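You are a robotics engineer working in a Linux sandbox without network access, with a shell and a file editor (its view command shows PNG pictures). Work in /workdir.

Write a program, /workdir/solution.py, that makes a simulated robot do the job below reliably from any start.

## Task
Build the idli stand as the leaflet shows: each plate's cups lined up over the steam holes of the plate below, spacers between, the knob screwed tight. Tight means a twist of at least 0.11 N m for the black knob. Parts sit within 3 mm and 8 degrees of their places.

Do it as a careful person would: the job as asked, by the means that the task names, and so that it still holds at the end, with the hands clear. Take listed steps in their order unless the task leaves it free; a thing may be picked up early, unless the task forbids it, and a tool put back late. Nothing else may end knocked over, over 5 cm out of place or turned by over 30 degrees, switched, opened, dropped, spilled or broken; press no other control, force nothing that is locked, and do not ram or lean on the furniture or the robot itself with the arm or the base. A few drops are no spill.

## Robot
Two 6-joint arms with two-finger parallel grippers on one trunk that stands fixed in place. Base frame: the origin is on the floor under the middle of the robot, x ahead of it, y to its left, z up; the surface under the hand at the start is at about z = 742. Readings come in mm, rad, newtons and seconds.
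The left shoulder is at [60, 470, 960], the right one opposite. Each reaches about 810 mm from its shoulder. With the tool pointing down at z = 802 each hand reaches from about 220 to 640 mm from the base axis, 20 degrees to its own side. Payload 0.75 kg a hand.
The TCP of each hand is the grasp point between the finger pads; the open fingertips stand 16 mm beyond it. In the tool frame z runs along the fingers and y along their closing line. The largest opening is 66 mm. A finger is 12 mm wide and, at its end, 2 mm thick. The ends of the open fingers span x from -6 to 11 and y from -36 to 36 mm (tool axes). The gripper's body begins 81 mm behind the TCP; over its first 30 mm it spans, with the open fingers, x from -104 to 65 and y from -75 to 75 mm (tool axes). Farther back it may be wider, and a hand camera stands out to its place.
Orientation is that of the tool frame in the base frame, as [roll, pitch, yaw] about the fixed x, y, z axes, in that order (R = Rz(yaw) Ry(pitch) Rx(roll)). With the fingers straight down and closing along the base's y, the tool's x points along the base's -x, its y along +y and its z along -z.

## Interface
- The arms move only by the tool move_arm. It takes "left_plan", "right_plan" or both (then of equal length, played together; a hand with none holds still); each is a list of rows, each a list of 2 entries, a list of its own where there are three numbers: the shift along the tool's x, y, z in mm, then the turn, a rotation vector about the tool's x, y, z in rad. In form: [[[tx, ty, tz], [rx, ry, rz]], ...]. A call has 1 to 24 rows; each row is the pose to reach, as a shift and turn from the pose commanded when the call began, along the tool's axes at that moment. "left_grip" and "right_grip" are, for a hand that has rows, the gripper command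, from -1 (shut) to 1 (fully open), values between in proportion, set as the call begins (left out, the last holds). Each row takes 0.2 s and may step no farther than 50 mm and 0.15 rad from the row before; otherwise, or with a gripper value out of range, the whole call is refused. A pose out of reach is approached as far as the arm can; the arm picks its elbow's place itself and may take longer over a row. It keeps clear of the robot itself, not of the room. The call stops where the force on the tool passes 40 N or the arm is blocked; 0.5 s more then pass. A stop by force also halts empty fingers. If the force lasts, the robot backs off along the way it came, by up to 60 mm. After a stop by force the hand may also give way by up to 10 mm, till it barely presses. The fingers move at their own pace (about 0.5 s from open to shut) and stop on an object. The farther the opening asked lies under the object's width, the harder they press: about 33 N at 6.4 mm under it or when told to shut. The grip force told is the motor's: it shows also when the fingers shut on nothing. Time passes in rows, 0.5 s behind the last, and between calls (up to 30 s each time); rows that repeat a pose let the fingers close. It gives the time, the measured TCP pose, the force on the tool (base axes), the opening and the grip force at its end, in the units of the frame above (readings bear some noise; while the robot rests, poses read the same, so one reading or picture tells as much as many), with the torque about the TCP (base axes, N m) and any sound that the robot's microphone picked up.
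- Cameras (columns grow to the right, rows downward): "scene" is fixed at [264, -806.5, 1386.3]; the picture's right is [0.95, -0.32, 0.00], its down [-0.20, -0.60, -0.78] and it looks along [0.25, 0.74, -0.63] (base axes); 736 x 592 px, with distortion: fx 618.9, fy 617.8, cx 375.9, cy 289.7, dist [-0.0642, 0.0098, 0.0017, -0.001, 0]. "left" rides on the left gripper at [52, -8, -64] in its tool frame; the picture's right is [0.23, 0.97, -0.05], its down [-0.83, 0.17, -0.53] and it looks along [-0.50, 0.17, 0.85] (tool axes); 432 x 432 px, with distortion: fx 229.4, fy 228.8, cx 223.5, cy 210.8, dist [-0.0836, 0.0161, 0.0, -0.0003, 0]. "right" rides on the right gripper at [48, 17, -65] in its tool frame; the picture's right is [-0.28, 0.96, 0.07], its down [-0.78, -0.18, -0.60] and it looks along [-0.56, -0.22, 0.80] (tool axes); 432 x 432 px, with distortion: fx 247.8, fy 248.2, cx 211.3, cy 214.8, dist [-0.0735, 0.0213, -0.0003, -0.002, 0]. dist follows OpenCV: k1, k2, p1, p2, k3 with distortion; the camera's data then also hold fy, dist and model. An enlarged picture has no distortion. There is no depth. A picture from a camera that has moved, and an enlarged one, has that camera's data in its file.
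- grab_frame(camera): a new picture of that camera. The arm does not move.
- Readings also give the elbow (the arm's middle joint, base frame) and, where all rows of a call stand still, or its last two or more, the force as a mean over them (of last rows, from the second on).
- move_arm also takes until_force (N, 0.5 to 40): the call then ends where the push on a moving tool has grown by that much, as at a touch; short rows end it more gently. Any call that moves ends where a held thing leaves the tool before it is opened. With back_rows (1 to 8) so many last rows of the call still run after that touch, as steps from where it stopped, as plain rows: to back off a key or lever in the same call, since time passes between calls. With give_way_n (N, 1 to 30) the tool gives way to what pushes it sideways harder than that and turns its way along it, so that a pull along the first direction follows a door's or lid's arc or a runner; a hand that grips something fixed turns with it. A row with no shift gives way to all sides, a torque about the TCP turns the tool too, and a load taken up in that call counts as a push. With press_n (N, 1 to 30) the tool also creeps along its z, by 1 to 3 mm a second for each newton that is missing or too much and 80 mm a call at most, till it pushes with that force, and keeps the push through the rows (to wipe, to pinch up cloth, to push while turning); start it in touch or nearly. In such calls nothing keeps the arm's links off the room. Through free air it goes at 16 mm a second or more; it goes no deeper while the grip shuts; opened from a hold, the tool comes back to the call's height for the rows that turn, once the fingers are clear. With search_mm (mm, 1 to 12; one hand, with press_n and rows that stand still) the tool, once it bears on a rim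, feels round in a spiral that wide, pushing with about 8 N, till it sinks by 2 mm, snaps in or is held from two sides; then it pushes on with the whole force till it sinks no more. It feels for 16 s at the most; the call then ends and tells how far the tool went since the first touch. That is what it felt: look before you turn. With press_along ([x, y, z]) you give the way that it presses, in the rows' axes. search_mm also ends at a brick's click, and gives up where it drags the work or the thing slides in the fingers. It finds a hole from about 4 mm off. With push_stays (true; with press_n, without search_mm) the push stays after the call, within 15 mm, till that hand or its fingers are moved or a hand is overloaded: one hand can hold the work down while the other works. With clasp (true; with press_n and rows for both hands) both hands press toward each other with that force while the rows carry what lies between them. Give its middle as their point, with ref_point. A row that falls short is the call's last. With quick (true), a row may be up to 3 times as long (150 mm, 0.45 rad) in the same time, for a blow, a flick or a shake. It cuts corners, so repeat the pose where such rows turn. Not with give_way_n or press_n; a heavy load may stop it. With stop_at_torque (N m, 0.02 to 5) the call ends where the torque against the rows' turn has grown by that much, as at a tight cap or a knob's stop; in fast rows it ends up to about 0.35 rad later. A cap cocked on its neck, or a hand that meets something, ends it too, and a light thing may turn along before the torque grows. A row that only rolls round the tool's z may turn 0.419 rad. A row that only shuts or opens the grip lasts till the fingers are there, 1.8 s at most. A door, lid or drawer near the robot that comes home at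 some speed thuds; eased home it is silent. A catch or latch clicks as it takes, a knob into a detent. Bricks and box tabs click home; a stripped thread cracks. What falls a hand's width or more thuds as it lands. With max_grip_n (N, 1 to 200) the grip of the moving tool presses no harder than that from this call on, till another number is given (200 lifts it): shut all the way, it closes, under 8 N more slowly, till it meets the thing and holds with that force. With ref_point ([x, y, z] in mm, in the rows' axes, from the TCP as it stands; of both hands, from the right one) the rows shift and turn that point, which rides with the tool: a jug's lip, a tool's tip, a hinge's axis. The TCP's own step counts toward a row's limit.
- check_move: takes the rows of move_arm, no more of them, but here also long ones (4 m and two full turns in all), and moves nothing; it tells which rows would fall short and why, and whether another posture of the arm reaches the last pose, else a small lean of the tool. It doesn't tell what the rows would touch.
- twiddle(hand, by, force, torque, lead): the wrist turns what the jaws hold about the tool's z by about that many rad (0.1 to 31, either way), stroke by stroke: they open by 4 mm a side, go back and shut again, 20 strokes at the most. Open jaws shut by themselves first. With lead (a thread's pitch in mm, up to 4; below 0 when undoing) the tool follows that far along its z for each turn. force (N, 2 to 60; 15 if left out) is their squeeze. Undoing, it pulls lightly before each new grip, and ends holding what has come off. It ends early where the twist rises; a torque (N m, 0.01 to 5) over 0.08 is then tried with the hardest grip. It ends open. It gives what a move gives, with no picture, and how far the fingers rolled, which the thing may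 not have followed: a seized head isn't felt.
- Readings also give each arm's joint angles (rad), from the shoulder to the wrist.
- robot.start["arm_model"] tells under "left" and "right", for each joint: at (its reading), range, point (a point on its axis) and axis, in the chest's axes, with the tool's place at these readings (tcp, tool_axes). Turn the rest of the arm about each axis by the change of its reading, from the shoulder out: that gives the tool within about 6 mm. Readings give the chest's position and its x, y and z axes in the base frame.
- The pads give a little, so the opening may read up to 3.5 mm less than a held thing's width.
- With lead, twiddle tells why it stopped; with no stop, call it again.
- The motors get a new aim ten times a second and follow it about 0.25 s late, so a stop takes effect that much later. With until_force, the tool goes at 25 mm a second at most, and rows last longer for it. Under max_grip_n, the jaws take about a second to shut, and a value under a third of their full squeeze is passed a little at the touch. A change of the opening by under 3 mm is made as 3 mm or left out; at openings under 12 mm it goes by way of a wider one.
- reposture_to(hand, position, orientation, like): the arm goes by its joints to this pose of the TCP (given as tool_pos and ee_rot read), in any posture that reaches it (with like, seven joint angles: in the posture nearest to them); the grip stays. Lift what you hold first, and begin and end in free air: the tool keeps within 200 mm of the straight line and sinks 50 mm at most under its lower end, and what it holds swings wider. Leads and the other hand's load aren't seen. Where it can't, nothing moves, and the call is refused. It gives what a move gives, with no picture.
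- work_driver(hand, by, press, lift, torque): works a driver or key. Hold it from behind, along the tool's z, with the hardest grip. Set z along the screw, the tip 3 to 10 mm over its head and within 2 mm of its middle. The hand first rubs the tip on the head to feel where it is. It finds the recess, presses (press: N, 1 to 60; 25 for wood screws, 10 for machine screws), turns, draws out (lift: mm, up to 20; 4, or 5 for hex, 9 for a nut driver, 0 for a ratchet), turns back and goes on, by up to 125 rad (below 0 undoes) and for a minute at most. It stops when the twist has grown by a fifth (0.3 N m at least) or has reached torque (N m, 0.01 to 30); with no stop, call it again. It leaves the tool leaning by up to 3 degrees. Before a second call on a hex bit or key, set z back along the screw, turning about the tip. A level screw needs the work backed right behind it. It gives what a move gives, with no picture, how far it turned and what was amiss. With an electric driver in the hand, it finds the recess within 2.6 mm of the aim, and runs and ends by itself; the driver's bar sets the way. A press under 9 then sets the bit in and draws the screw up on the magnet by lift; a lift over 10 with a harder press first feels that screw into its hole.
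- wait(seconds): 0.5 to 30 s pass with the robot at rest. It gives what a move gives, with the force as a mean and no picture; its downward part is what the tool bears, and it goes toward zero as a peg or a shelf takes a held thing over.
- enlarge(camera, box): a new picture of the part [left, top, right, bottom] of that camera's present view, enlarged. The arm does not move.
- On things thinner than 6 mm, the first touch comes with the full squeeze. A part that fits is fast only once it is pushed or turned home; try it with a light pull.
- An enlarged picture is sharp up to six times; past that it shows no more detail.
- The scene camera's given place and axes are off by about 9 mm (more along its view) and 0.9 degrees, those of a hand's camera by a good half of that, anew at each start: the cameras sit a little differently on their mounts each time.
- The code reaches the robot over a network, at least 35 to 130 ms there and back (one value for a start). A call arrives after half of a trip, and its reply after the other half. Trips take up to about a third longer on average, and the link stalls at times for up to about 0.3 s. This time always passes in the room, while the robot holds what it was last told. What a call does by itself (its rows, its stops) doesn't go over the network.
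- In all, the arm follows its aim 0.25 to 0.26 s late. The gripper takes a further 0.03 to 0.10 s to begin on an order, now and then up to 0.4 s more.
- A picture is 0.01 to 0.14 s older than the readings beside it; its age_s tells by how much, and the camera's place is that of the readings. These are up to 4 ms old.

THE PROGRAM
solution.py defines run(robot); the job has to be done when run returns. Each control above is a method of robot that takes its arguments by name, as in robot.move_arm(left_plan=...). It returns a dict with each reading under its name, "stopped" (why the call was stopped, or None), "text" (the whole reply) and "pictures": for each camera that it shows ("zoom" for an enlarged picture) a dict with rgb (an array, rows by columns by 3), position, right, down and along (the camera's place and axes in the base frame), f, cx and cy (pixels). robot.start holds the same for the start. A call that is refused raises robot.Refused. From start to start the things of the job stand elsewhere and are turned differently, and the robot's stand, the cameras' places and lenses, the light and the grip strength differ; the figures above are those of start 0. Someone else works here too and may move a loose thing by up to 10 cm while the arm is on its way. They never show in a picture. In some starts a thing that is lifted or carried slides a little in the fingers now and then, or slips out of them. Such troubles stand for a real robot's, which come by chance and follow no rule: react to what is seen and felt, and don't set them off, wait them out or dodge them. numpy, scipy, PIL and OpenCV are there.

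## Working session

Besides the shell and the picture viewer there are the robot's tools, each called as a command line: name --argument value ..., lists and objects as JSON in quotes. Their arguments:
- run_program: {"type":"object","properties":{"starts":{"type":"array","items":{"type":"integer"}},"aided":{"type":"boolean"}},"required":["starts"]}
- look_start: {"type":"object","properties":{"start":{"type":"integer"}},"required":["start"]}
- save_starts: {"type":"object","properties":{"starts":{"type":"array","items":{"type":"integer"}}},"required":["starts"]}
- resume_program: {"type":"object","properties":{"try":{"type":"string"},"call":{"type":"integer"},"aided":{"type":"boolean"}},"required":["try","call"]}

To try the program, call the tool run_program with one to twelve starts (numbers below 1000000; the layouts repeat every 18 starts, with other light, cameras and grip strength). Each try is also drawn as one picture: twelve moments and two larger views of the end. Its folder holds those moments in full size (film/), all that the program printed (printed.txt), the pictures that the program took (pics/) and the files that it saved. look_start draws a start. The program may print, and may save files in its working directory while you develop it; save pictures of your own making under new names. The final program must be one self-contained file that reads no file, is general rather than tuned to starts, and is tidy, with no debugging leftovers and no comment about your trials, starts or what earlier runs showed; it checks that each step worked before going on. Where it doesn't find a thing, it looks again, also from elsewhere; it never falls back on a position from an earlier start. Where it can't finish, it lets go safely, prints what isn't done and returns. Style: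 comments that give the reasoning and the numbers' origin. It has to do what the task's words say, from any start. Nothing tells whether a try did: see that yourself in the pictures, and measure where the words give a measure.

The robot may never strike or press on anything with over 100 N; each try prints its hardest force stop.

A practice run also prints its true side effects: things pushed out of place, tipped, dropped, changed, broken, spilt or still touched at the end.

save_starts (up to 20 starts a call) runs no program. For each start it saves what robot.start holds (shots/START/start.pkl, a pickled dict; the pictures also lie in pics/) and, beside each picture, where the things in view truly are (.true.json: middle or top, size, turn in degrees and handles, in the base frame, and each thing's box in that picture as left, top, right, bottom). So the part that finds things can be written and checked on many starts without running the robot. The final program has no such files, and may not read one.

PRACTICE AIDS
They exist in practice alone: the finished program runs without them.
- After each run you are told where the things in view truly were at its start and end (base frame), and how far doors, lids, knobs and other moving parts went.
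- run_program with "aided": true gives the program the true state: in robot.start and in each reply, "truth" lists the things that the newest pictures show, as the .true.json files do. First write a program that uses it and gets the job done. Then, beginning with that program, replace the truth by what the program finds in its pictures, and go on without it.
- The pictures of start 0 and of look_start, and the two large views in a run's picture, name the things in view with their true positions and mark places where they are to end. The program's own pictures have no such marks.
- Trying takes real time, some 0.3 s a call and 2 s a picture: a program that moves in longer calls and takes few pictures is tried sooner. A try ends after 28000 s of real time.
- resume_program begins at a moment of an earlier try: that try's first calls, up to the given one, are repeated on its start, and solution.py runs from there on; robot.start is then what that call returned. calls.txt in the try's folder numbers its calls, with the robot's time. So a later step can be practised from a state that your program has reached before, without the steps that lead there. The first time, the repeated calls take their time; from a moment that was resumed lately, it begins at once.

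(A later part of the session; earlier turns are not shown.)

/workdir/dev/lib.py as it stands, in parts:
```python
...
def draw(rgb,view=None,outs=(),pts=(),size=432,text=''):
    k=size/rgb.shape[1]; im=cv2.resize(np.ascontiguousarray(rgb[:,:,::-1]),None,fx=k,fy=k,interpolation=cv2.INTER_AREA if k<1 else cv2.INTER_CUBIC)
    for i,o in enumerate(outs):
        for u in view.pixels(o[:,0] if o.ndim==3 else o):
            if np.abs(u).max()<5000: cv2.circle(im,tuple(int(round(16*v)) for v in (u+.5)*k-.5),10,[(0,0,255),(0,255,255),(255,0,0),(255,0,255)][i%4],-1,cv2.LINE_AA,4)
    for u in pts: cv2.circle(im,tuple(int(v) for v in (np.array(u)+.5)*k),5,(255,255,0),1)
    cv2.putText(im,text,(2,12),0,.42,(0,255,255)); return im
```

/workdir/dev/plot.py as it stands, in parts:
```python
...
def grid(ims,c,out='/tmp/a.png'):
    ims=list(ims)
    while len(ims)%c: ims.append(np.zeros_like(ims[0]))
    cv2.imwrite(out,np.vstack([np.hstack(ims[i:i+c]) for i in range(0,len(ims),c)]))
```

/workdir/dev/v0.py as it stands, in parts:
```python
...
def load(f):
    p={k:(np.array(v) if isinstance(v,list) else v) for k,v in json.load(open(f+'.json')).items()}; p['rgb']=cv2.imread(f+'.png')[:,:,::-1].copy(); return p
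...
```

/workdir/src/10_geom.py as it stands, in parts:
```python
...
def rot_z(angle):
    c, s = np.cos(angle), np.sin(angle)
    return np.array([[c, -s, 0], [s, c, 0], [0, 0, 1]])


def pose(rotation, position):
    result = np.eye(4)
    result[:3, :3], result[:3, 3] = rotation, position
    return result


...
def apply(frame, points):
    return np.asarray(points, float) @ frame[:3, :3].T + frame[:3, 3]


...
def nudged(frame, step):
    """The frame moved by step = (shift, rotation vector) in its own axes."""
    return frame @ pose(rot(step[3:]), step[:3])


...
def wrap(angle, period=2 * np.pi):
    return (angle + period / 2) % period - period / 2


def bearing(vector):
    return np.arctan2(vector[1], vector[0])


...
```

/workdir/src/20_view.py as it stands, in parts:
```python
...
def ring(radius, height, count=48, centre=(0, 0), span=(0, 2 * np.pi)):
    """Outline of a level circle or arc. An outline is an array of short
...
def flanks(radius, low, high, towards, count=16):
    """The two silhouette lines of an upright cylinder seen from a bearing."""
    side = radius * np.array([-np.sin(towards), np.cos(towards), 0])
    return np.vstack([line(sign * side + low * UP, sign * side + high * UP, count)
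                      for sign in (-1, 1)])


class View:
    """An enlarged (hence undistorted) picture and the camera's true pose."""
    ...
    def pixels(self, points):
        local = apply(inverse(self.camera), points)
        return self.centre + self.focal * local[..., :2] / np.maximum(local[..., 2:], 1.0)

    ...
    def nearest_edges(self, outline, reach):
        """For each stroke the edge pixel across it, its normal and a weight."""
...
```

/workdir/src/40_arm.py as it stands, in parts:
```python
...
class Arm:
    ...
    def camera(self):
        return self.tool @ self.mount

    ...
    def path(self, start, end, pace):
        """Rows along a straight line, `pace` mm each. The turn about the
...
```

```bash
cd /workdir && cat src/40_arm.py; cat dev/lib.py dev/geo.py dev/plot.py dev/mont.py
```

```text
# -------------------------------------------------------------------- arms

FULL_OPENING = 66.0
PICTURE_SIDE = 432


class Trouble(Exception):
    """A step did not work; the hands let go and the table is looked over anew."""


def camera_pose(picture):
    axes = np.column_stack([picture["right"], picture["down"], picture["along"]])
    return pose(Rotation.from_matrix(axes).as_matrix(), picture["position"])


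class Arm:
    """One arm and its camera, in true poses. The readings are off mainly by
    the joints' zero errors, which `Survey` measures and stores here."""

    def __init__(self, robot, hand):
        self.robot, self.hand = robot, hand
        self.side = 1 if hand == "left" else -1
        self.chain = Chain(robot.start, hand)
        self.zero_errors, self.base_error = np.zeros(6), np.zeros(3)
        self.lens = robot.start["pictures"][hand]
        self.read(robot.start)
        self.given_mount = inverse(self.reading) @ camera_pose(self.lens)
        self.mount = self.given_mount
        self.command = self.reading

    def read(self, reply):
        self.reading = pose(Rotation.from_euler("xyz", reply[self.hand + "_ee_rot"]).as_matrix(),
                            reply[self.hand + "_tool_pos"])
        self.opening = reply[self.hand + "_gripper_width"]
        return reply

    def true_pose(self, reading):
        return shifted(self.chain.forward(self.chain.joints(reading) + self.zero_errors),
                       self.base_error)

    def joints_for(self, tool):
        return self.chain.joints(shifted(tool, -self.base_error)) - self.zero_errors

    def slack(self, tool):
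        return self.chain.slack(self.joints_for(tool))

    @property
    def tool(self):
        return self.true_pose(self.reading)

    @property
    def camera(self):
        return self.tool @ self.mount

    def outward(self, point):
        return bearing(point[:2] - self.chain.shoulder[:2])

    def send(self, commands, opening=None, **options):
        """Plays commanded poses, 24 rows to a call."""
        if opening is not None:
            options[self.hand + "_grip"] = float(np.clip(2 * opening / FULL_OPENING - 1, -1, 1))
        for first in range(0, len(commands), 24):
            batch = commands[first:first + 24]
            steps = [inverse(self.command) @ command for command in batch]
            options[self.hand + "_plan"] = [[s[:3, 3].tolist(), rotvec(s).tolist()] for s in steps]
            reply = self.read(self.robot.move_arm(**options))
            self.command = batch[-1]
            if reply["stopped"]:
                self.command = self.reading
                raise Trouble(f"the {self.hand} arm was stopped: {reply['stopped']}")
        return reply

    def reposture(self, tool):
        """Goes to a pose in free air, after which the command is known exactly."""
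        self.command = self.chain.forward(self.joints_for(tool))
        mirror = np.array([-self.side, 1, 1, -self.side, 1, -self.side])
        self.read(self.robot.reposture_to(
            hand=self.hand, position=self.command[:3, 3].tolist(),
            orientation=Rotation.from_matrix(self.command[:3, :3]).as_euler("xyz").tolist(),
            like=np.insert(mirror * self.joints_for(tool), 2, 0).tolist()))

    def path(self, start, end, pace):
        """Rows along a straight line, `pace` mm each. The turn about the
        vertical goes the way that the joints allow and keeps a load level."""
        first, last = self.chain.joints(start), self.chain.joints(end)
        rough = (last - first) @ [1, 0, 0, 0, 0, -1]
        yaw = rough + wrap(bearing(end[:, 1]) - bearing(start[:, 1]) - rough)
        rest = rotvec(start[:3, :3].T @ rot_z(-yaw) @ end[:3, :3])
        shift = end[:3, 3] - start[:3, 3]
        rows = int(max(length(shift) / pace, (abs(yaw) + length(rest)) / 0.1)) + 1
        return [pose(rot_z(t * yaw) @ start[:3, :3] @ rot(t * rest), start[:3, 3] + t * shift)
                for t in np.arange(1, rows + 1) / rows]

    def go(self, *goals, pace=25.0, opening=None):
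        """Moves through true poses, open loop: the hand ends 2 to 25 mm low."""
        rows = [self.command]
        for goal in goals:
            rows += self.path(rows[-1], self.chain.forward(self.joints_for(goal)), pace)
        self.send(rows[1:] + rows[-1:], opening)

    def step(self, shift, pace=4.0):
        self.send(self.path(self.command, shifted(self.command, shift), pace))

    def settle(self, goal, point=TIP, across=0.6, upright=1.5, rounds=20):
        """Trims the command until `point` of the tool is where `goal` has it,
        to within `across` mm sideways and `upright` mm in height."""
        for _ in range(rounds):
            tool = self.tool
            gap = apply(goal, point) - apply(tool, point)
            turn = rotvec(goal[:3, :3] @ tool[:3, :3].T)
            if length(gap[:2]) < across and abs(gap[2]) < upright and length(turn) < 0.03:
                return True
            turned = rot(0.6 * turn * (length(turn) > 0.015)) @ self.command[:3, :3]
            target = apply(self.command, point) + 0.8 * gap
            self.send(self.path(self.command, pose(turned, target - turned @ point), 4.0))
        return False

    def grip(self, opening, **options):
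        self.send([self.command] * 4, opening, **options)

    def look(self, point=None, radius=0.0):
        """The whole picture, or the part within `radius` mm of a point."""
        box = np.array([0, 0, PICTURE_SIDE, PICTURE_SIDE])
        if point is not None:
            local = apply(inverse(self.camera), point)
            flat = local[:2] / max(local[2], 1.0)
            k1, k2 = self.lens.get("dist", (0, 0))[:2]
            spread = min(flat @ flat, 2.0)
            middle = self.lens["f"] * flat * (1 + k1 * spread + k2 * spread**2) \
                + [self.lens["cx"], self.lens["cy"]]
            # Enlarging is sharp up to six times, which is 36 px each way.
            half = np.clip(self.lens["f"] * radius * length(local) / max(local[2], 1.0)**2,
                           36, PICTURE_SIDE / 2)
            middle = np.clip(middle, half, PICTURE_SIDE - half)
            box = np.rint(np.r_[middle - half, middle + half]).astype(int)
        picture = self.robot.enlarge(camera=self.hand, box=box.tolist())["pictures"]["zoom"]
        return View(picture, self.camera)

    def viewpoint(self, target, yaw, tilt, distance):
        """The tool pose that shows `target` a little above the fingertips."""
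        axes = pointing_down(yaw, tilt)
        sight = apply(self.mount, distance * unit(np.array([0, -0.25, 1])))
        return pose(axes, target - axes @ sight)


class Survey:
    """Self-calibration. Plates seen from many postures, and the fingertips,
    give each arm's joint zero errors and camera mount, the set's size and the
    table's height, all to some tenths of a millimetre."""

    # Doubt about an arm's six joint zeros, its camera's place and axes (the
    # robot's data sheet) and its base.
    ARM_DOUBT = np.r_[[0.05] * 6, [7.0] * 3, [0.02] * 3, [1.0] * 3]

    def __init__(self, arms):
        self.arms = arms
        self.scale, self.table = 0.96, 742.0
        self.plates, self.sightings, self.tips = [], [], []

    def add_fingertips(self, arm):
        for side in (-1, 1):
            tip = TIP + [0, side * arm.opening / 2, 0]
            view = arm.look(apply(arm.tool, tip), 22)
            # Fitted in the camera's axes: it may move across the picture only.
            frame = pose(view.camera[:3, :3], apply(arm.tool, tip))
            frame, agreement = view.fit(fingertip_outline(side) @ arm.mount[:3, :3], frame,
                                        [10, 10, 0, 0, 0, 0.02], 15)
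            if agreement > 0.6:
                self.tips.append((arm, tip, view.rays(view.pixels(frame[:3, 3]))))

    def add_plate(self, arm, view, plate, number):
        if number == len(self.plates):
            self.plates.append([plate[0, 3], plate[1, 3], bearing(plate[:, 0])])
        seen = inverse(view.camera) @ plate
        seen[:3, 3] /= self.scale
        self.sightings.append((arm, arm.chain.joints(arm.reading), seen, number))

    def _adopt(self, x):
        for arm, part in zip(self.arms, x[:30].reshape(2, 15)):
            arm.zero_errors, arm.base_error = part[:6], part[12:]
            arm.mount = nudged(arm.given_mount, part[6:12])
        self.scale, self.table = x[30:32]
        self.plates = list(x[32:].reshape(-1, 3))

    def _misfits(self):
        """In units of the scatter: 0.25 mm and 0.002 rad for a sighting."""
        rows = []
        for arm, q, seen, number in self.sightings:
            x, y, yaw = self.plates[number]
            plate = arm.chain.forward(q + arm.zero_errors) @ arm.mount \
                @ pose(seen[:3, :3], seen[:3, 3] * self.scale)
            place = plate[:3, 3] + arm.base_error - [x, y, self.table + CUP_DEPTH * self.scale]
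            rows += [place / 0.25,
                     np.r_[plate[:2, 2], wrap(bearing(plate[:, 0]) - yaw, 2 * np.pi / 3)] / 0.002]
        for arm, tip, ray in self.tips:
            local = apply(inverse(arm.mount), tip)
            rows.append((local - ray * local[2]) / 0.2)
        return np.array(rows)

    def solve(self):
        """Returns each sighting's misfit; stray ones get little weight."""
        count = 3 * len(self.plates)
        doubt = np.r_[self.ARM_DOUBT, self.ARM_DOUBT, 0.05, 15.0, [100, 100, 1] * len(self.plates)]
        expected = np.r_[np.zeros(30), 0.96, 742.0, np.reshape(self.plates, count)]
        x, weight = expected, 1.0

        def misfit(x):
            self._adopt(x)
            return np.r_[(weight * self._misfits()).ravel(), (x - expected) / doubt]

        for limit in (20, 5, 3, 3):
            x = least_squares(misfit, x, x_scale=doubt, max_nfev=5, ftol=1e-3).x
            self._adopt(x)
            sizes = length(self._misfits())
            weight = 1 / np.sqrt(1 + (sizes[:, None] / limit)**2)
        return sizes[:2 * len(self.sightings):2]

import glob,pickle,sys
for _f in sorted(glob.glob('/workdir/src/[1-8]*.py')): exec(compile(open(_f).read(),_f,'exec'))
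from plot import *
np.set_printoptions(precision=2,suppress=True,linewidth=200)
def camT(p): return pose(Rotation.from_matrix(np.c_[p['right'],p['down'],p['along']]).as_matrix(),p['position'])
def draw(rgb,view=None,outs=(),pts=(),size=432,text=''):
    k=size/rgb.shape[1]; im=cv2.resize(np.ascontiguousarray(rgb[:,:,::-1]),None,fx=k,fy=k,interpolation=cv2.INTER_AREA if k<1 else cv2.INTER_CUBIC)
    for i,o in enumerate(outs):
        for u in view.pixels(o[:,0] if o.ndim==3 else o):
            if np.abs(u).max()<5000: cv2.circle(im,tuple(int(round(16*v)) for v in (u+.5)*k-.5),10,[(0,0,255),(0,255,255),(255,0,0),(255,0,255)][i%4],-1,cv2.LINE_AA,4)
    for u in pts: cv2.circle(im,tuple(int(v) for v in (np.array(u)+.5)*k),5,(255,255,0),1)
    cv2.putText(im,text,(2,12),0,.42,(0,255,255)); return im
from lib import *
import time
class Fake:
    def __init__(s,st): s.start=st
def setup(s):
    st,L=pickle.load(open(f'../runs/006_start{s}/log.pkl','rb'))
    R=Fake(st); A={h:Arm(R,h) for h in ('left','right')}; S=Survey(list(A.values())); keys=[]
    for i,l in enumerate(L):
        a=A[l['h']]; a.reading=l['T']; a.opening=l['w']
        if l['tag']=='cal':
            v=View(l['pic'],a.camera); P=find_plate(v,l['c'],S.scale,40)
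            if tuple(l['c']) not in keys: keys.append(tuple(l['c']))
            if P is None: print('miss')
            else: S.add_plate(a,v,P,keys.index(tuple(l['c'])))
        if l['tag']=='fingers' and l['w']>60:
            it=iter(L[i+1:]); a.look=lambda *k:View(next(it)['pic'],a.camera); S.add_fingertips(a)
    t=time.time(); r=S.solve(); tr=st['truth']
    print(s,len(S.tips),f't {time.time()-t:.1f} max {r.max():.1f} scale {S.scale:.3f} true',np.round([tr[0]['size'][2]/137,tr[0]['size'][0]/108,tr[1]['size'][0]/148],3).tolist(),f'table {S.table-tr[0]["foot_top_z"][0]:.1f}',length(S._misfits()[-4:]),[a.base_error for a in A.values()],(np.array(S.plates)[:,:2]-np.array(keys)[:,:2]).mean(0))
    return st,L,A,S
if __name__=='__main__':
  V=[]
  for s in (1,2,9,13,15):
    st,L,A,S=setup(s)
    for l in L:
        if l['tag'] in ('foot','knob','spacer','survey'):
            a=A[l['h']]; a.reading=l['T']; V.append(dict(s=s,tag=l['tag'],pic=l['pic'],cam=a.camera,c=l.get('c'),scale=S.scale,table=S.table,tool=a.tool,w=l['w'],truth=st['truth']))
  pickle.dump(V,open('views.pkl','wb'))
import numpy as np, cv2
COL=[(255,0,0),(0,0,255),(0,150,0),(200,0,200),(0,160,200),(100,100,100),(0,0,0),(200,200,0)]
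def panel(series,title='',W=500,H=330,line=False):
    im=np.full((H,W,3),255,np.uint8); xs=np.concatenate([np.asarray(s[0],float) for s in series]); ys=np.concatenate([np.asarray(s[1],float) for s in series])
    x0,x1,y0,y1=xs.min(),xs.max()+1e-9,ys.min(),ys.max()+1e-9
    f=lambda x,y:(int(45+(x-x0)/(x1-x0)*(W-55)),int(H-22-(y-y0)/(y1-y0)*(H-42)))
    for t in np.linspace(0,1,5):
        x=x0+t*(x1-x0); y=y0+t*(y1-y0)
        cv2.line(im,f(x,y0),f(x,y1),(225,)*3); cv2.line(im,f(x0,y),f(x1,y),(225,)*3)
        cv2.putText(im,'%.3g'%x,(f(x,y0)[0]-18,H-6),0,.38,(0,0,0)); cv2.putText(im,'%.3g'%y,(0,f(x0,y)[1]+4),0,.38,(0,0,0))
    for i,s in enumerate(series):
        P=[f(x,y) for x,y in zip(s[0],s[1])]
        for p in P: cv2.circle(im,p,2,COL[i%8],-1)
        if line: cv2.polylines(im,[np.array(P)],False,COL[i%8])
    cv2.putText(im,title,(50,13),0,.45,(0,0,0)); return im
def grid(ims,c,out='/tmp/a.png'):
    ims=list(ims)
    while len(ims)%c: ims.append(np.zeros_like(ims[0]))
    cv2.imwrite(out,np.vstack([np.hstack(ims[i:i+c]) for i in range(0,len(ims),c)]))
import sys,cv2,numpy as np
# usage: mont.py out cols width files...
out,cols,w=sys.argv[1],int(sys.argv[2]),int(sys.argv[3])
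ims=[]
for f in sys.argv[4:]:
    im=cv2.imread(f); h=int(im.shape[0]*w/im.shape[1]); im=cv2.resize(im,(w,h),interpolation=cv2.INTER_AREA if w<im.shape[1] else cv2.INTER_CUBIC)
    cv2.putText(im,f.split('/')[-1][:-4],(3,14),0,0.5,(0,255,255),1); ims.append(im)
H=max(i.shape[0] for i in ims)
ims=[np.pad(i,((0,H-i.shape[0]),(0,0),(0,0))) for i in ims]
while len(ims)%cols: ims.append(np.zeros_like(ims[0]))
cv2.imwrite(out,np.vstack([np.hstack(ims[i:i+cols]) for i in range(0,len(ims),cols)]))
```

View /workdir/start0/pics/000_scene.png

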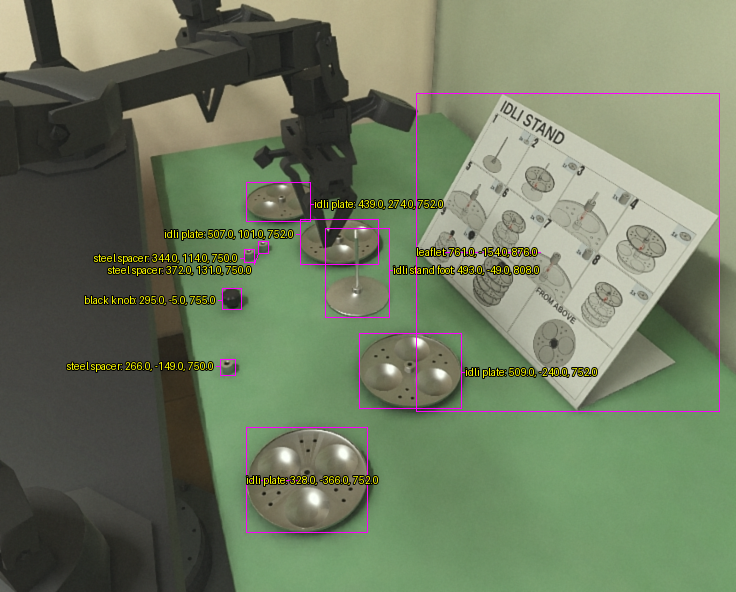

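```bash
cd /workdir/dev && cat e4.py && cat > /tmp/t.py <<'E'
import sys; sys.path.insert(0,'/workdir/dev')
from lib import *
V=pickle.load(open('/workdir/dev/views.pkl','rb'))
import collections
print(collections.Counter((v['s'],v['tag']) for v in V))
print(V[0]['truth'])
ims=[draw(v['pic']['rgb'],size=300,text=f"{i} {v['tag']}") for i,v in enumerate(V) if v['s']==1]
grid(ims,6)
E
rm -f /tmp/a.png; python /tmp/t.py
```

```text
def run(robot):
    rng=np.random.default_rng(1)
    tr=robot.start['truth']; zt=tr[0]['foot_top_z'][0]
    A={h:Arm(robot,h) for h in ('left','right')}
    for h,sg in (('left',1),('right',-1)): A[h].repost(pose(down(0),[330,sg*400,zt+270]))
    for h,sg in (('left',1),('right',-1)):
        a=A[h]; sh=np.array([60,sg*470.])
        p=robot.start['pictures'][h]; T0=pose(Ro.from_euler('xyz',robot.start[h+'_ee_rot']).as_matrix(),robot.start[h+'_tool_pos'])
        X=inv(T0)@pose(np.c_[p['right'],p['down'],p['along']],p['position'])
        def zoom(c,rad,mar,tag):
            x=(inv(a.T@X)@np.r_[c,1])[:3]; u=np.array([p['cx'],p['cy']])+p['f']*x[:2]/x[2]; r=p['f']*(rad/x[2]+mar)
            a.pic(np.clip(np.r_[u-r,u+r],0,432),tag=tag); LOG[-1]['c']=c
        for x,y,yaw in ((260,400,0),(440,380,0),(420,170,-.4),(260,130,0)):
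            a.move(pose(down(sg*yaw),[x,sg*y,1020]),step=25,hold=1); a.pic([0,0,432,432],tag='survey')
        a.move(pose(down(sg*0.3,-0.3),[480,sg*470,zt+200]),step=25,hold=1)
        a.move(pose(down(sg*0.3,0.3),[480,sg*470,zt+100]),step=25,hold=1)
        for g in (-0.5,0.2,1):
            a.move(a.cmd,grip=g,hold=3); a.pic([0,0,432,432],tag='fingers')
            for y in (-1,1): zoom((a.T@[0,y*a.w/2,12,1])[:3],20,0,'tip'); LOG[-1]['side']=y
        a.move(pose(down(0),[400,sg*400,zt+200]),step=25,hold=1)
        near=lambda n:sorted([np.array(t['centre']) for t in tr if t['name']==n],key=lambda c:np.linalg.norm(c[:2]-sh))
        for c,rad,N,tag,dd in [(near('idli plate')[0],75,8,'cal',(170,290)),(near('idli plate')[1],75,5,'cal',(170,290)),(near('idli stand foot')[0],80,3,'foot',(200,300)),(near('steel spacer')[0],20,2,'spacer',(200,300)),(near('black knob')[0],25,2,'knob',(200,300))]:
            az=np.arctan2(*(c[:2]-sh)[::-1]); n=0
            for it in range(1500):
                yaw=az+rng.uniform(-1.5,1.5); tilt=rng.uniform(-0.55,0.55); R=down(yaw,tilt); d=rng.uniform(*dd)
                G=pose(R,c-R@(X[:3,3]+d*(X[:3,2]-0.2*X[:3,1])))
                if G[2,3]<zt+180 or G[0,3]<270 or G[0,3]>570: continue
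                q=a.k.ik(G,a.k.q0)
                if np.abs(a.k.fk(q)-G).max()>0.1 or (q<a.k.lim[:,0]+.25).any() or (q>a.k.lim[:,1]-.15).any(): continue
                a.move(G,step=25,astep=0.1,hold=1)
                zoom(c,rad,0.1,tag); n+=1
                if n>=N: break
        a.move(pose(down(0),[330,sg*400,zt+270]))
    save(robot)
Counter({(1, 'survey'): 8, (2, 'survey'): 8, (9, 'survey'): 8, (13, 'survey'): 8, (15, 'survey'): 8, (1, 'foot'): 6, (2, 'foot'): 6, (9, 'foot'): 6, (13, 'foot'): 6, (15, 'foot'): 6, (1, 'spacer'): 4, (2, 'spacer'): 4, (2, 'knob'): 4, (9, 'spacer'): 4, (9, 'knob'): 4, (13, 'spacer'): 4, (13, 'knob'): 4, (15, 'spacer'): 4, (15, 'knob'): 4, (1, 'knob'): 2})
[{'name': 'idli stand foot', 'centre': [556.0, -162.0, 817.0], 'size': [108.0, 108.0, 137.0], 'yaw': -109.0, 'tilt': 0, 'foot_top_z': [748.0, 885.0]}, {'name': 'idli plate', 'centre': [554.0, 50.0, 759.0], 'size': [148.0, 148.0, 21.0], 'yaw': -79.0, 'tilt': 0, 'foot_top_z': [748.0, 769.0]}, {'name': 'steel spacer', 'centre': [335.0, 21.0, 756.0], 'size': [18.0, 18.0, 16.0], 'yaw': -54.0, 'tilt': 0, 'foot_top_z': [748.0, 764.0]}, {'name': 'idli plate', 'centre': [504.0, -367.0, 759.0], 'size': [148.0, 148.0, 21.0], 'yaw': -19.0, 'tilt': 0, 'foot_top_z': [748.0, 769.0]}, {'name': 'steel spacer', 'centre': [285.0, -114.0, 756.0], 'size': [18.0, 18.0, 16.0], 'yaw': -52.0, 'tilt': 0, 'foot_top_z': [748.0, 764.0]}, {'name': 'idli plate', 'centre': [415.0, 170.0, 759.0], 'size': [148.0, 148.0, 21.0], 'yaw': 7.0, 'tilt': 0, 'foot_top_z': [748.0, 769.0]}, {'name': 'steel spacer', 'centre': [372.0, -341.0, 756.0], 'size': [18.0, 18.0, 16.0], 'yaw': -81.0, 'tilt': 0, 'foot_top_z': [748.0, 764.0]}, {'name': 'idli plate', 'centre': [307.0, -450.0, 759.0], 'size': [148.0, 148.0, 21.0], 'yaw': -76.0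, 'tilt': 0, 'foot_top_z': [748.0, 769.0]}, {'name': 'black knob', 'centre': [319.0, -288.0, 762.0], 'size': [30.0, 30.0, 27.0], 'yaw': 18.0, 'tilt': 0, 'foot_top_z': [748.0, 775.0]}, {'name': 'leaflet', 'centre': [743.0, -171.0, 874.0], 'size': [398.0, 183.0, 252.0], 'yaw': -99.0, 'tilt': 0, 'foot_top_z': [748.0, 1000.0]}]
```

View /tmp/a.png

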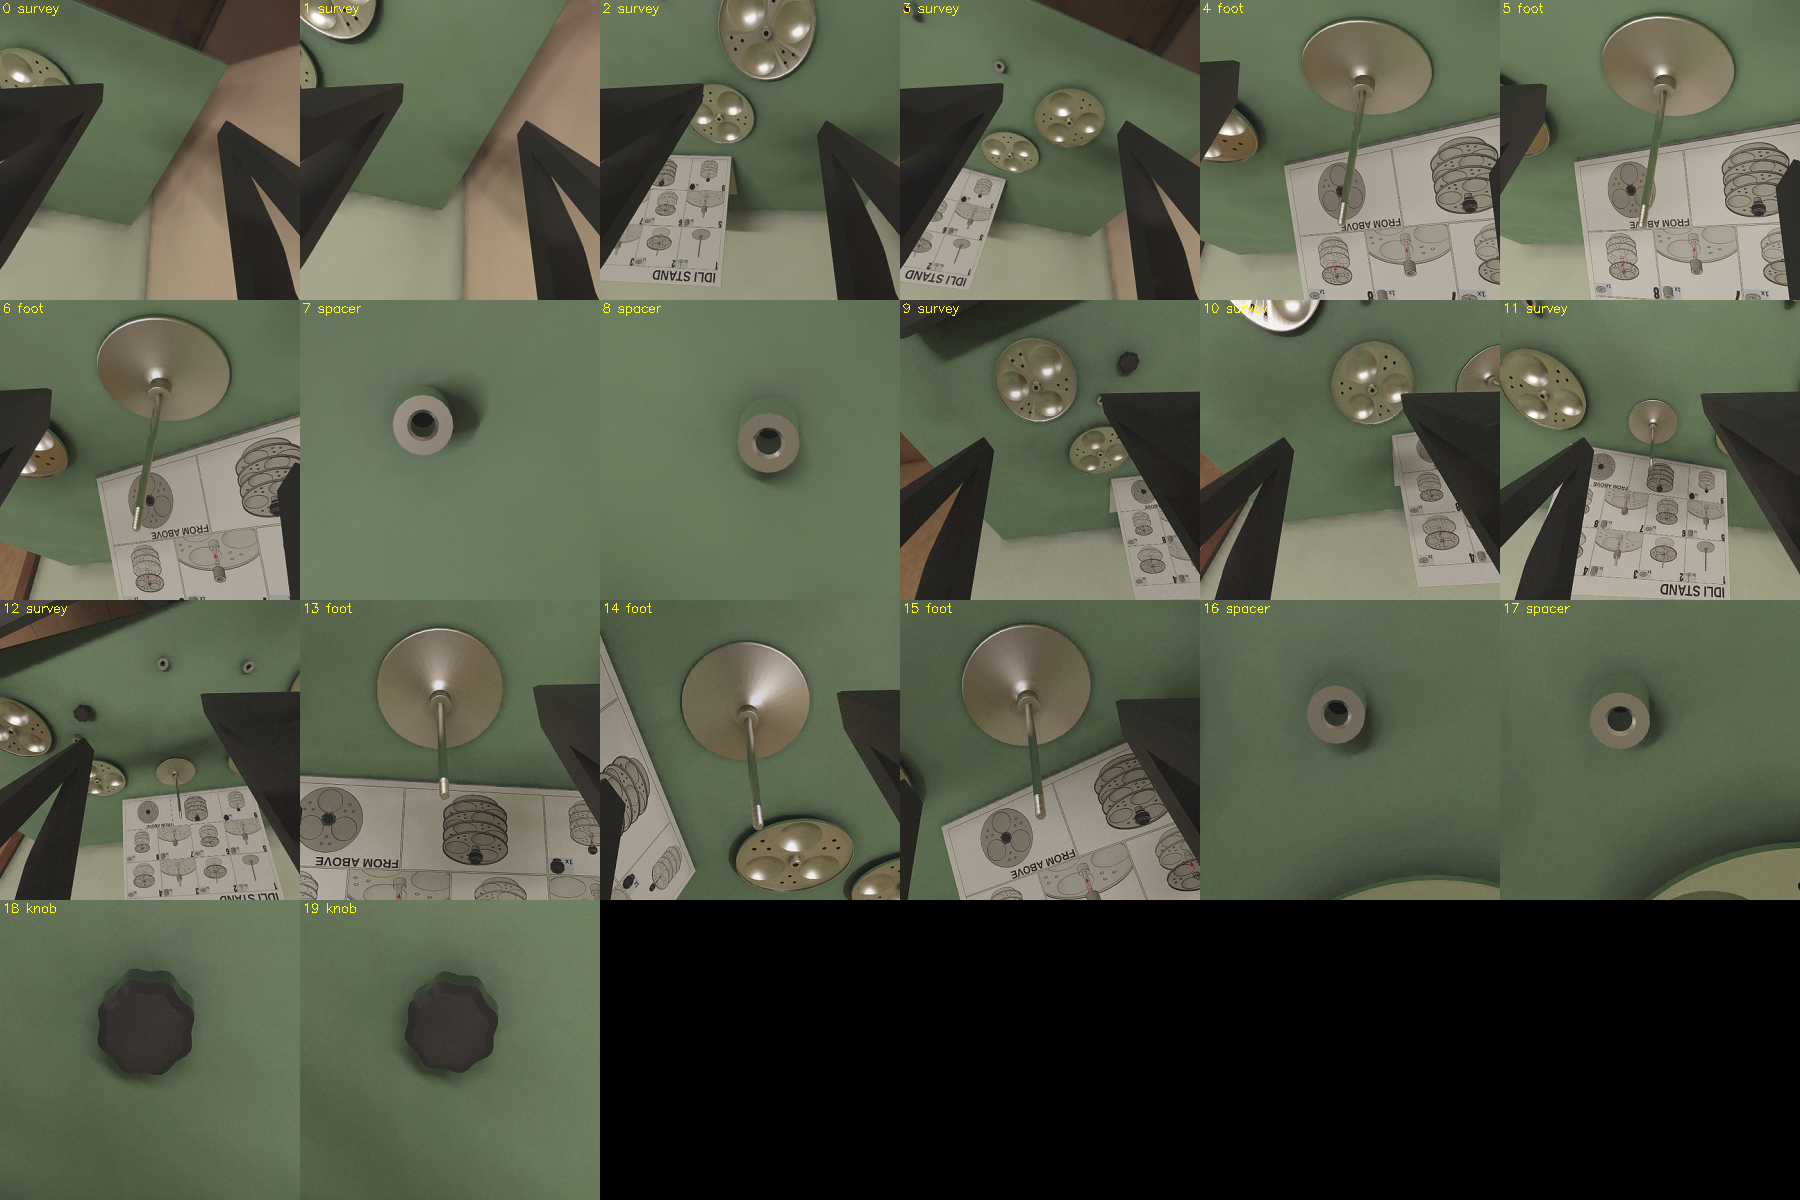

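```bash
cd /workdir/dev && cat > g2.py <<'E'
from lib import *
V=pickle.load(open('views.pkl','rb'))
ims=[]
for i,v in enumerate(V):
    if v['tag']!='foot' or v['s'] not in (1,9): continue
    if i%3==2: continue
    s=v['scale']; view=View(v['pic'],v['cam']); F=pose(np.eye(3),[*v['c'][:2],v['table']])
    to=bearing(view.camera[:3,3]-F[:3,3])
    rim=ring(54*s,2.0*s)
    F,a=view.fit(rim,F,[20,20,0,0,0,0],20)
    col=ring(9*s,22*s); rod=flanks(3*s,30*s,135*s,to); top=ring(3*s,137*s,8)
    print(v['s'],F[:3,3]-v['c'],a)
    im=draw(v['pic']['rgb'],view,[apply(F,o) for o in (rim,col,rod,top)],size=1296)
    u=view.pixels(apply(F,[0,0,20]))*3; x,y=np.clip(u.astype(int)-300,0,1296-600); 
    u=view.pixels(apply(F,[0,0,130*s]))*3; x2,y2=np.clip(u.astype(int)-90,0,1296-180); 
    c=im[y:y+600,x:x+600].copy(); c[-180:,:180]=im[y2:y2+180,x2:x2+180]; ims.append(c)
grid(ims[:6],3)
E
rm -f /tmp/a.png; python g2.py
```

```text
1 [ 11.71   3.39 -69.92] 0.9485198396998511
1 [ 11.77   3.67 -69.92] 0.9391754810026888
1 [ 11.13  -9.17 -69.92] 0.9117010921909814
1 [ 10.94  -9.69 -69.92] 0.9063527891027555
9 [ -9.78 -13.93 -67.31] 0.9000363325557957
9 [ -9.48 -13.66 -67.31] 0.9116440353180287
9 [ -1.46   3.38 -67.31] 0.9727609707816872
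9 [ -1.88   3.21 -67.31] 0.9219454734331171
```

View /tmp/a.png

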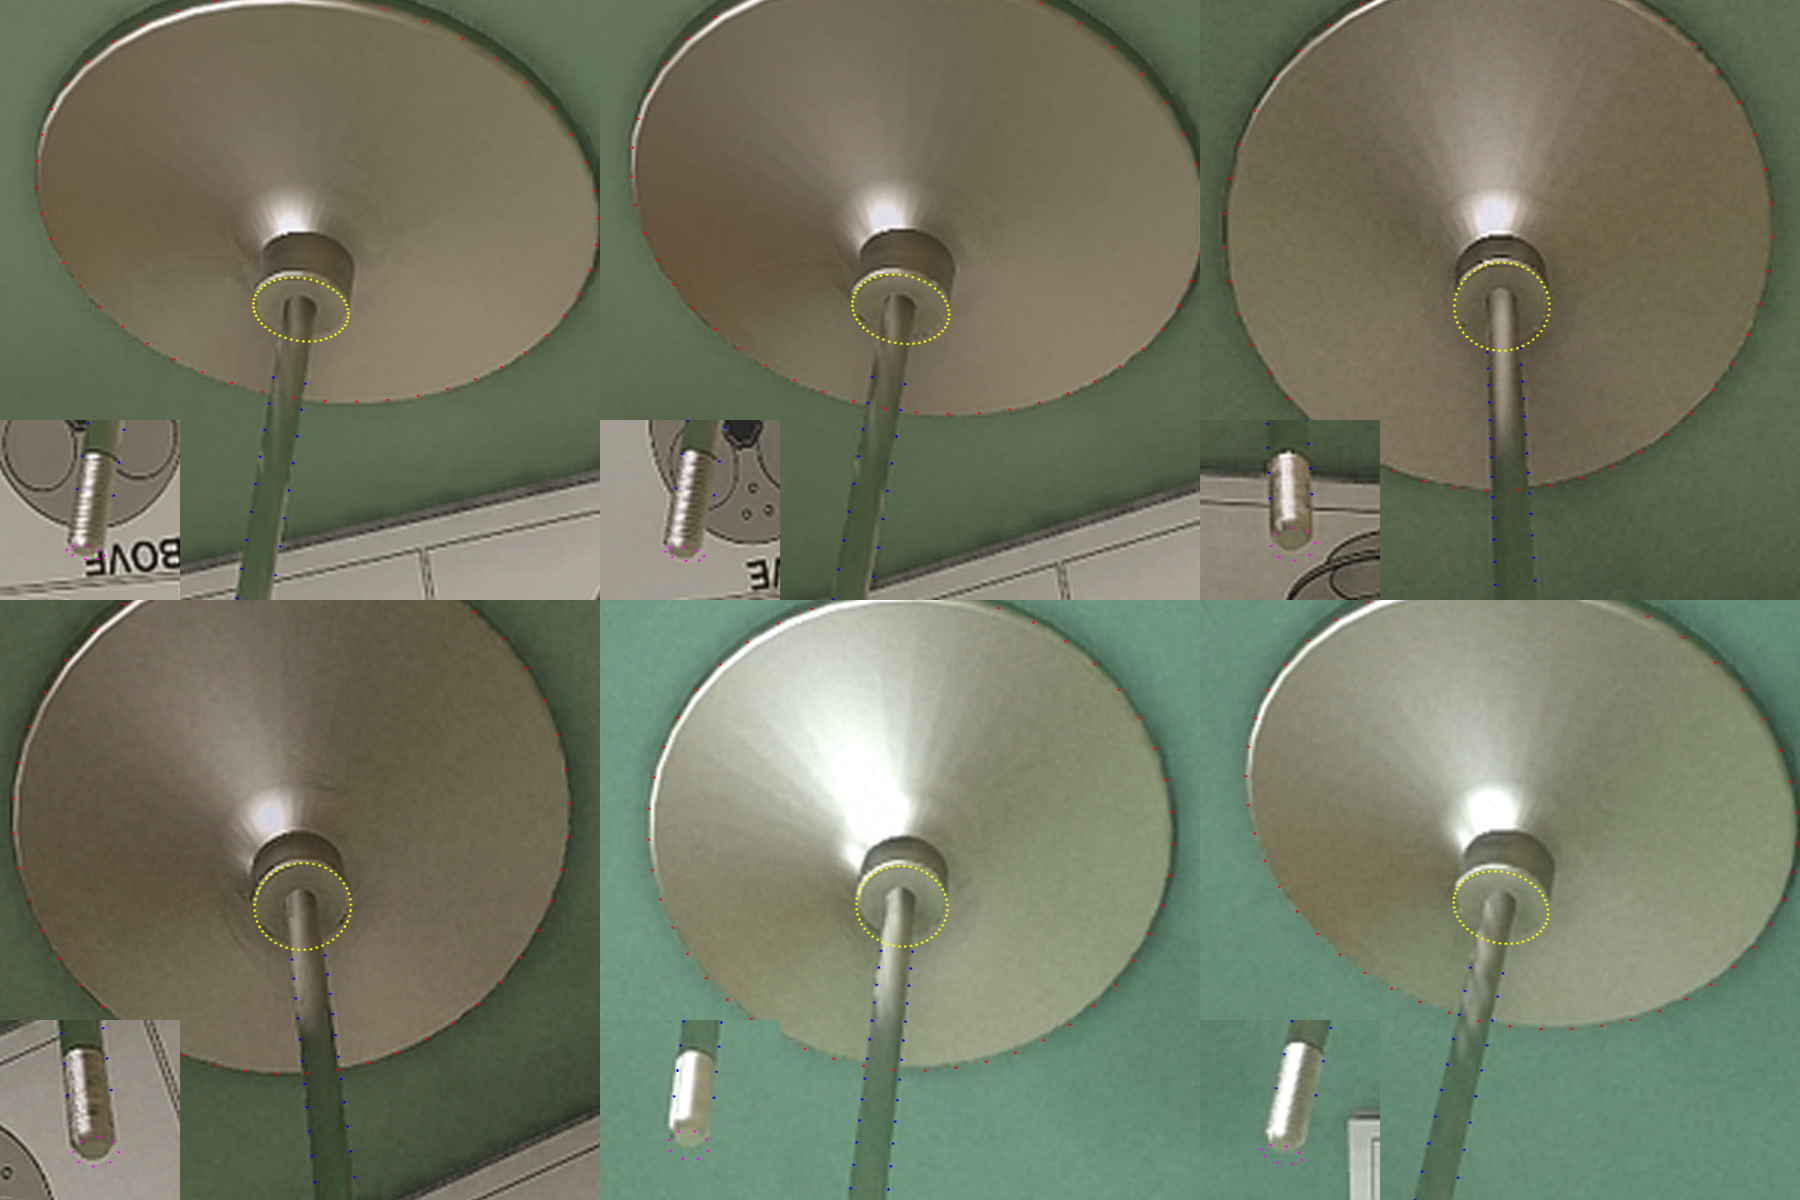

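```bash
cd /workdir/dev && cat > g3.py <<'E'
from lib import *
V=pickle.load(open('views.pkl','rb'))
ims=[]
for i,v in enumerate(V):
    if v['tag']!='knob': continue
    s=v['scale']; view=View(v['pic'],v['cam']); best=(None,-1)
    lob=lambda r,a:(lambda t:(r+a*np.cos(8*t))*s)
    top=ring(lob(14.3,0.7),25*s,96)
    for yaw in np.arange(4)*np.pi/16:
        F=pose(rot_z(yaw),[*v['c'][:2],v['table']])
        r=view.fit(top,F,[20,20,0,0,0,0.2],25)
        if r[1]>best[1]: best=r
    F,a=best
    print(v['s'],F[:3,3]-v['c'],a,np.degrees(wrap(bearing(F[:,0])-np.radians([t for t in v['truth'] if 'knob' in t['name']][0]['yaw']),np.pi/4)))
    rgb=(255*np.clip(v['pic']['rgb']/130,0,1)**.8).astype(np.uint8)
    im=draw(rgb,view,[apply(F,o) for o in (top,ring(lob(12.3,.6),27*s,64),ring(lob(14.3,.7),12*s,64))],size=864)
    u=view.pixels(apply(F,[0,0,20]))*2; x,y=np.clip(u.astype(int)-200,0,864-400); 
    ims.append(im[y:y+400,x:x+400])
grid(ims[::2][:8],4)
E
rm -f /tmp/a.png; python g3.py
```

```text
1 [  7.31  -6.88 -14.92] 0.5232708722071076 20.50709899978121
1 [  7.58  -6.69 -14.92] 0.5511634514862002 20.956574595319065
2 [-14.72  -5.79 -13.08] 0.6289713546527119 21.28238615181171
2 [-14.64  -5.53 -13.08] 0.5881349287315989 21.531884961000948
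2 [  8.14  -3.1  -13.08] 0.6359188777328351 21.566373854384214
2 [  7.55  -1.65 -13.08] 0.6475997836209966 22.44738845499778
9 [-11.88 -10.64 -12.31] 0.4242905403440041 11.317365449793352
9 [-11.85 -10.38 -12.31] 0.5455372122309708 20.08106333848509
9 [ -3.19   3.26 -12.31] 0.660471591301364 21.405295800127522
9 [ -2.81   3.7  -12.31] 0.6380964371356252 21.739196810776832
13 [ -2.7   -0.33 -11.98] 0.4327195517844776 14.417375914657423
13 [  7.66  24.64 -11.98] 0.35150850104588266 -2.933871735535747
13 [ -7.51  -3.69 -11.98] 0.7909310323338749 -20.853403299259174
13 [ -5.56  -1.48 -11.98] 0.7344178782171223 19.75873000605314
15 [ -1.46  -0.87 -13.04] 0.5963614328508978 -21.79300597034598
15 [ -1.69  -1.41 -13.04] 0.553468529644995 -22.049368345135218
15 [ -9.02   3.82 -13.04] 0.7332168788256738 -22.089466743616203
15 [ -9.36   4.32 -13.04] 0.7347755156292278 -21.521081501935456
```

View /tmp/a.png

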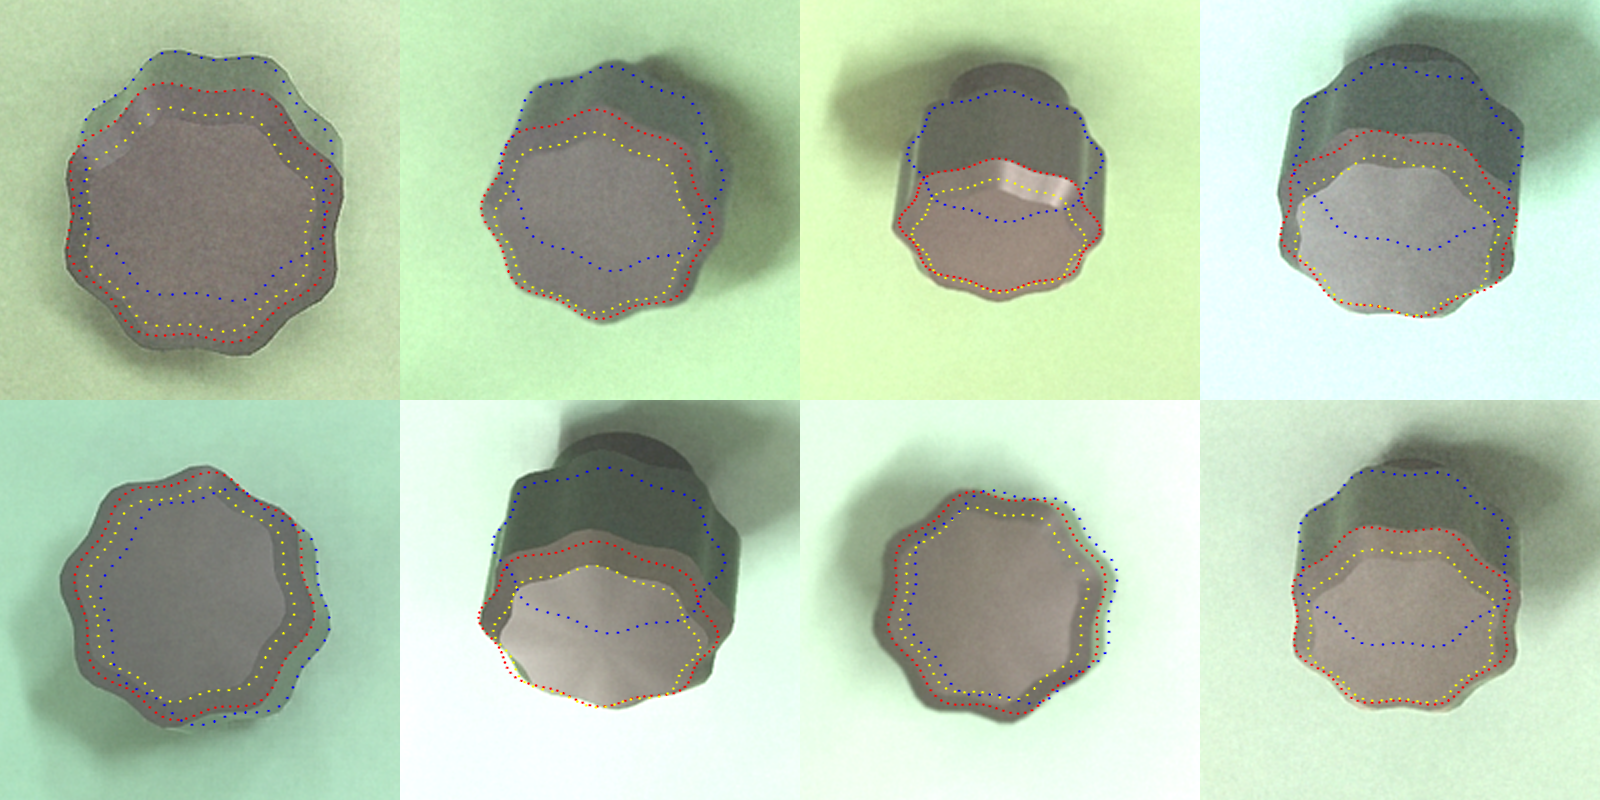

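```bash
cd /workdir/dev && cat > g3.py <<'E'
from lib import *
from scipy.optimize import minimize
V=[v for v in pickle.load(open('views.pkl','rb')) if v['tag']=='knob']
def outl(p,s,to):
    r,a,hs,hl,rt=p
    lob=lambda k:(lambda t:k*(r+a*np.cos(8*t)))
    return np.vstack([ring(lob(1),hs,96),ring(lob(1),hl,48,span=(to-1.3,to+1.3)),ring(lob(rt/r),27,40)])*s
p=np.array([15.3,.7,24.5,12,12.2])
for it in range(3):
  ims=[]
  for v in V:
    s=v['scale']; view=v.setdefault('view',View(v['pic'],v['cam'])); best=(None,-1)
    for yaw in np.arange(4)*np.pi/16:
        F=pose(rot_z(yaw),[*v['c'][:2],v['table']]); to=bearing(view.camera[:3,3]-F[:3,3])-yaw
        r=view.fit(outl(p,s,to),F,[20,20,0,0,0,0.2],25)
        if r[1]>best[1]: best=r+(to,)
    F,a,to=v['F']=best
    rgb=(255*np.clip(v['pic']['rgb']/130,0,1)**.8).astype(np.uint8)
    im=draw(rgb,view,[apply(F,outl(p,s,to)),apply(F,ring(10*s,0))],size=864)
    u=view.pixels(apply(F,[0,0,20]))*2; x,y=np.clip(u.astype(int)-200,0,864-400); 
    ims.append(im[y:y+400,x:x+400])
  print(p,np.round([v['F'][1] for v in V],2))
  E=[v['view'].nearest_edges(apply(v['F'][0],outl(p,v['scale'],v['F'][2])),4) for v in V]
  def res(x):
    o=[]
    for i,(v,(e,n,w)) in enumerate(zip(V,E)):
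        F=nudged(v['F'][0],np.r_[x[5+3*i:7+3*i],0,0,0,x[7+3*i]])
        o.append(w*((v['view'].pixels(apply(F,outl(x[:5],v['scale'],v['F'][2])[:,0]))-e)*n).sum(1))
    return np.concatenate(o)
  p=least_squares(res,np.r_[p,np.zeros(3*len(V))],loss='soft_l1').x[:5]
print(p)
grid([cv2.resize(i,(300,300)) for i in ims[::2][:8]],4)
E
rm -f /tmp/a.png; python g3.py
```

```text
[15.3  0.7 24.5 12.  12.2] [0.82 0.83 0.68 0.6  0.68 0.73 0.75 0.73 0.89 0.9  0.75 0.75 0.93 0.9  0.76 0.66 0.88 0.8 ]
[15.15  0.69 23.87 10.15 12.38] [0.85 0.87 0.82 0.79 0.83 0.88 0.88 0.87 0.92 0.93 0.91 0.91 0.95 0.94 0.88 0.81 0.92 0.91]
[15.14  0.72 23.82  9.82 12.4 ] [0.85 0.87 0.81 0.79 0.82 0.87 0.89 0.88 0.92 0.93 0.91 0.92 0.95 0.94 0.88 0.8  0.91 0.9 ]
[15.14  0.72 23.81  9.81 12.4 ]
```

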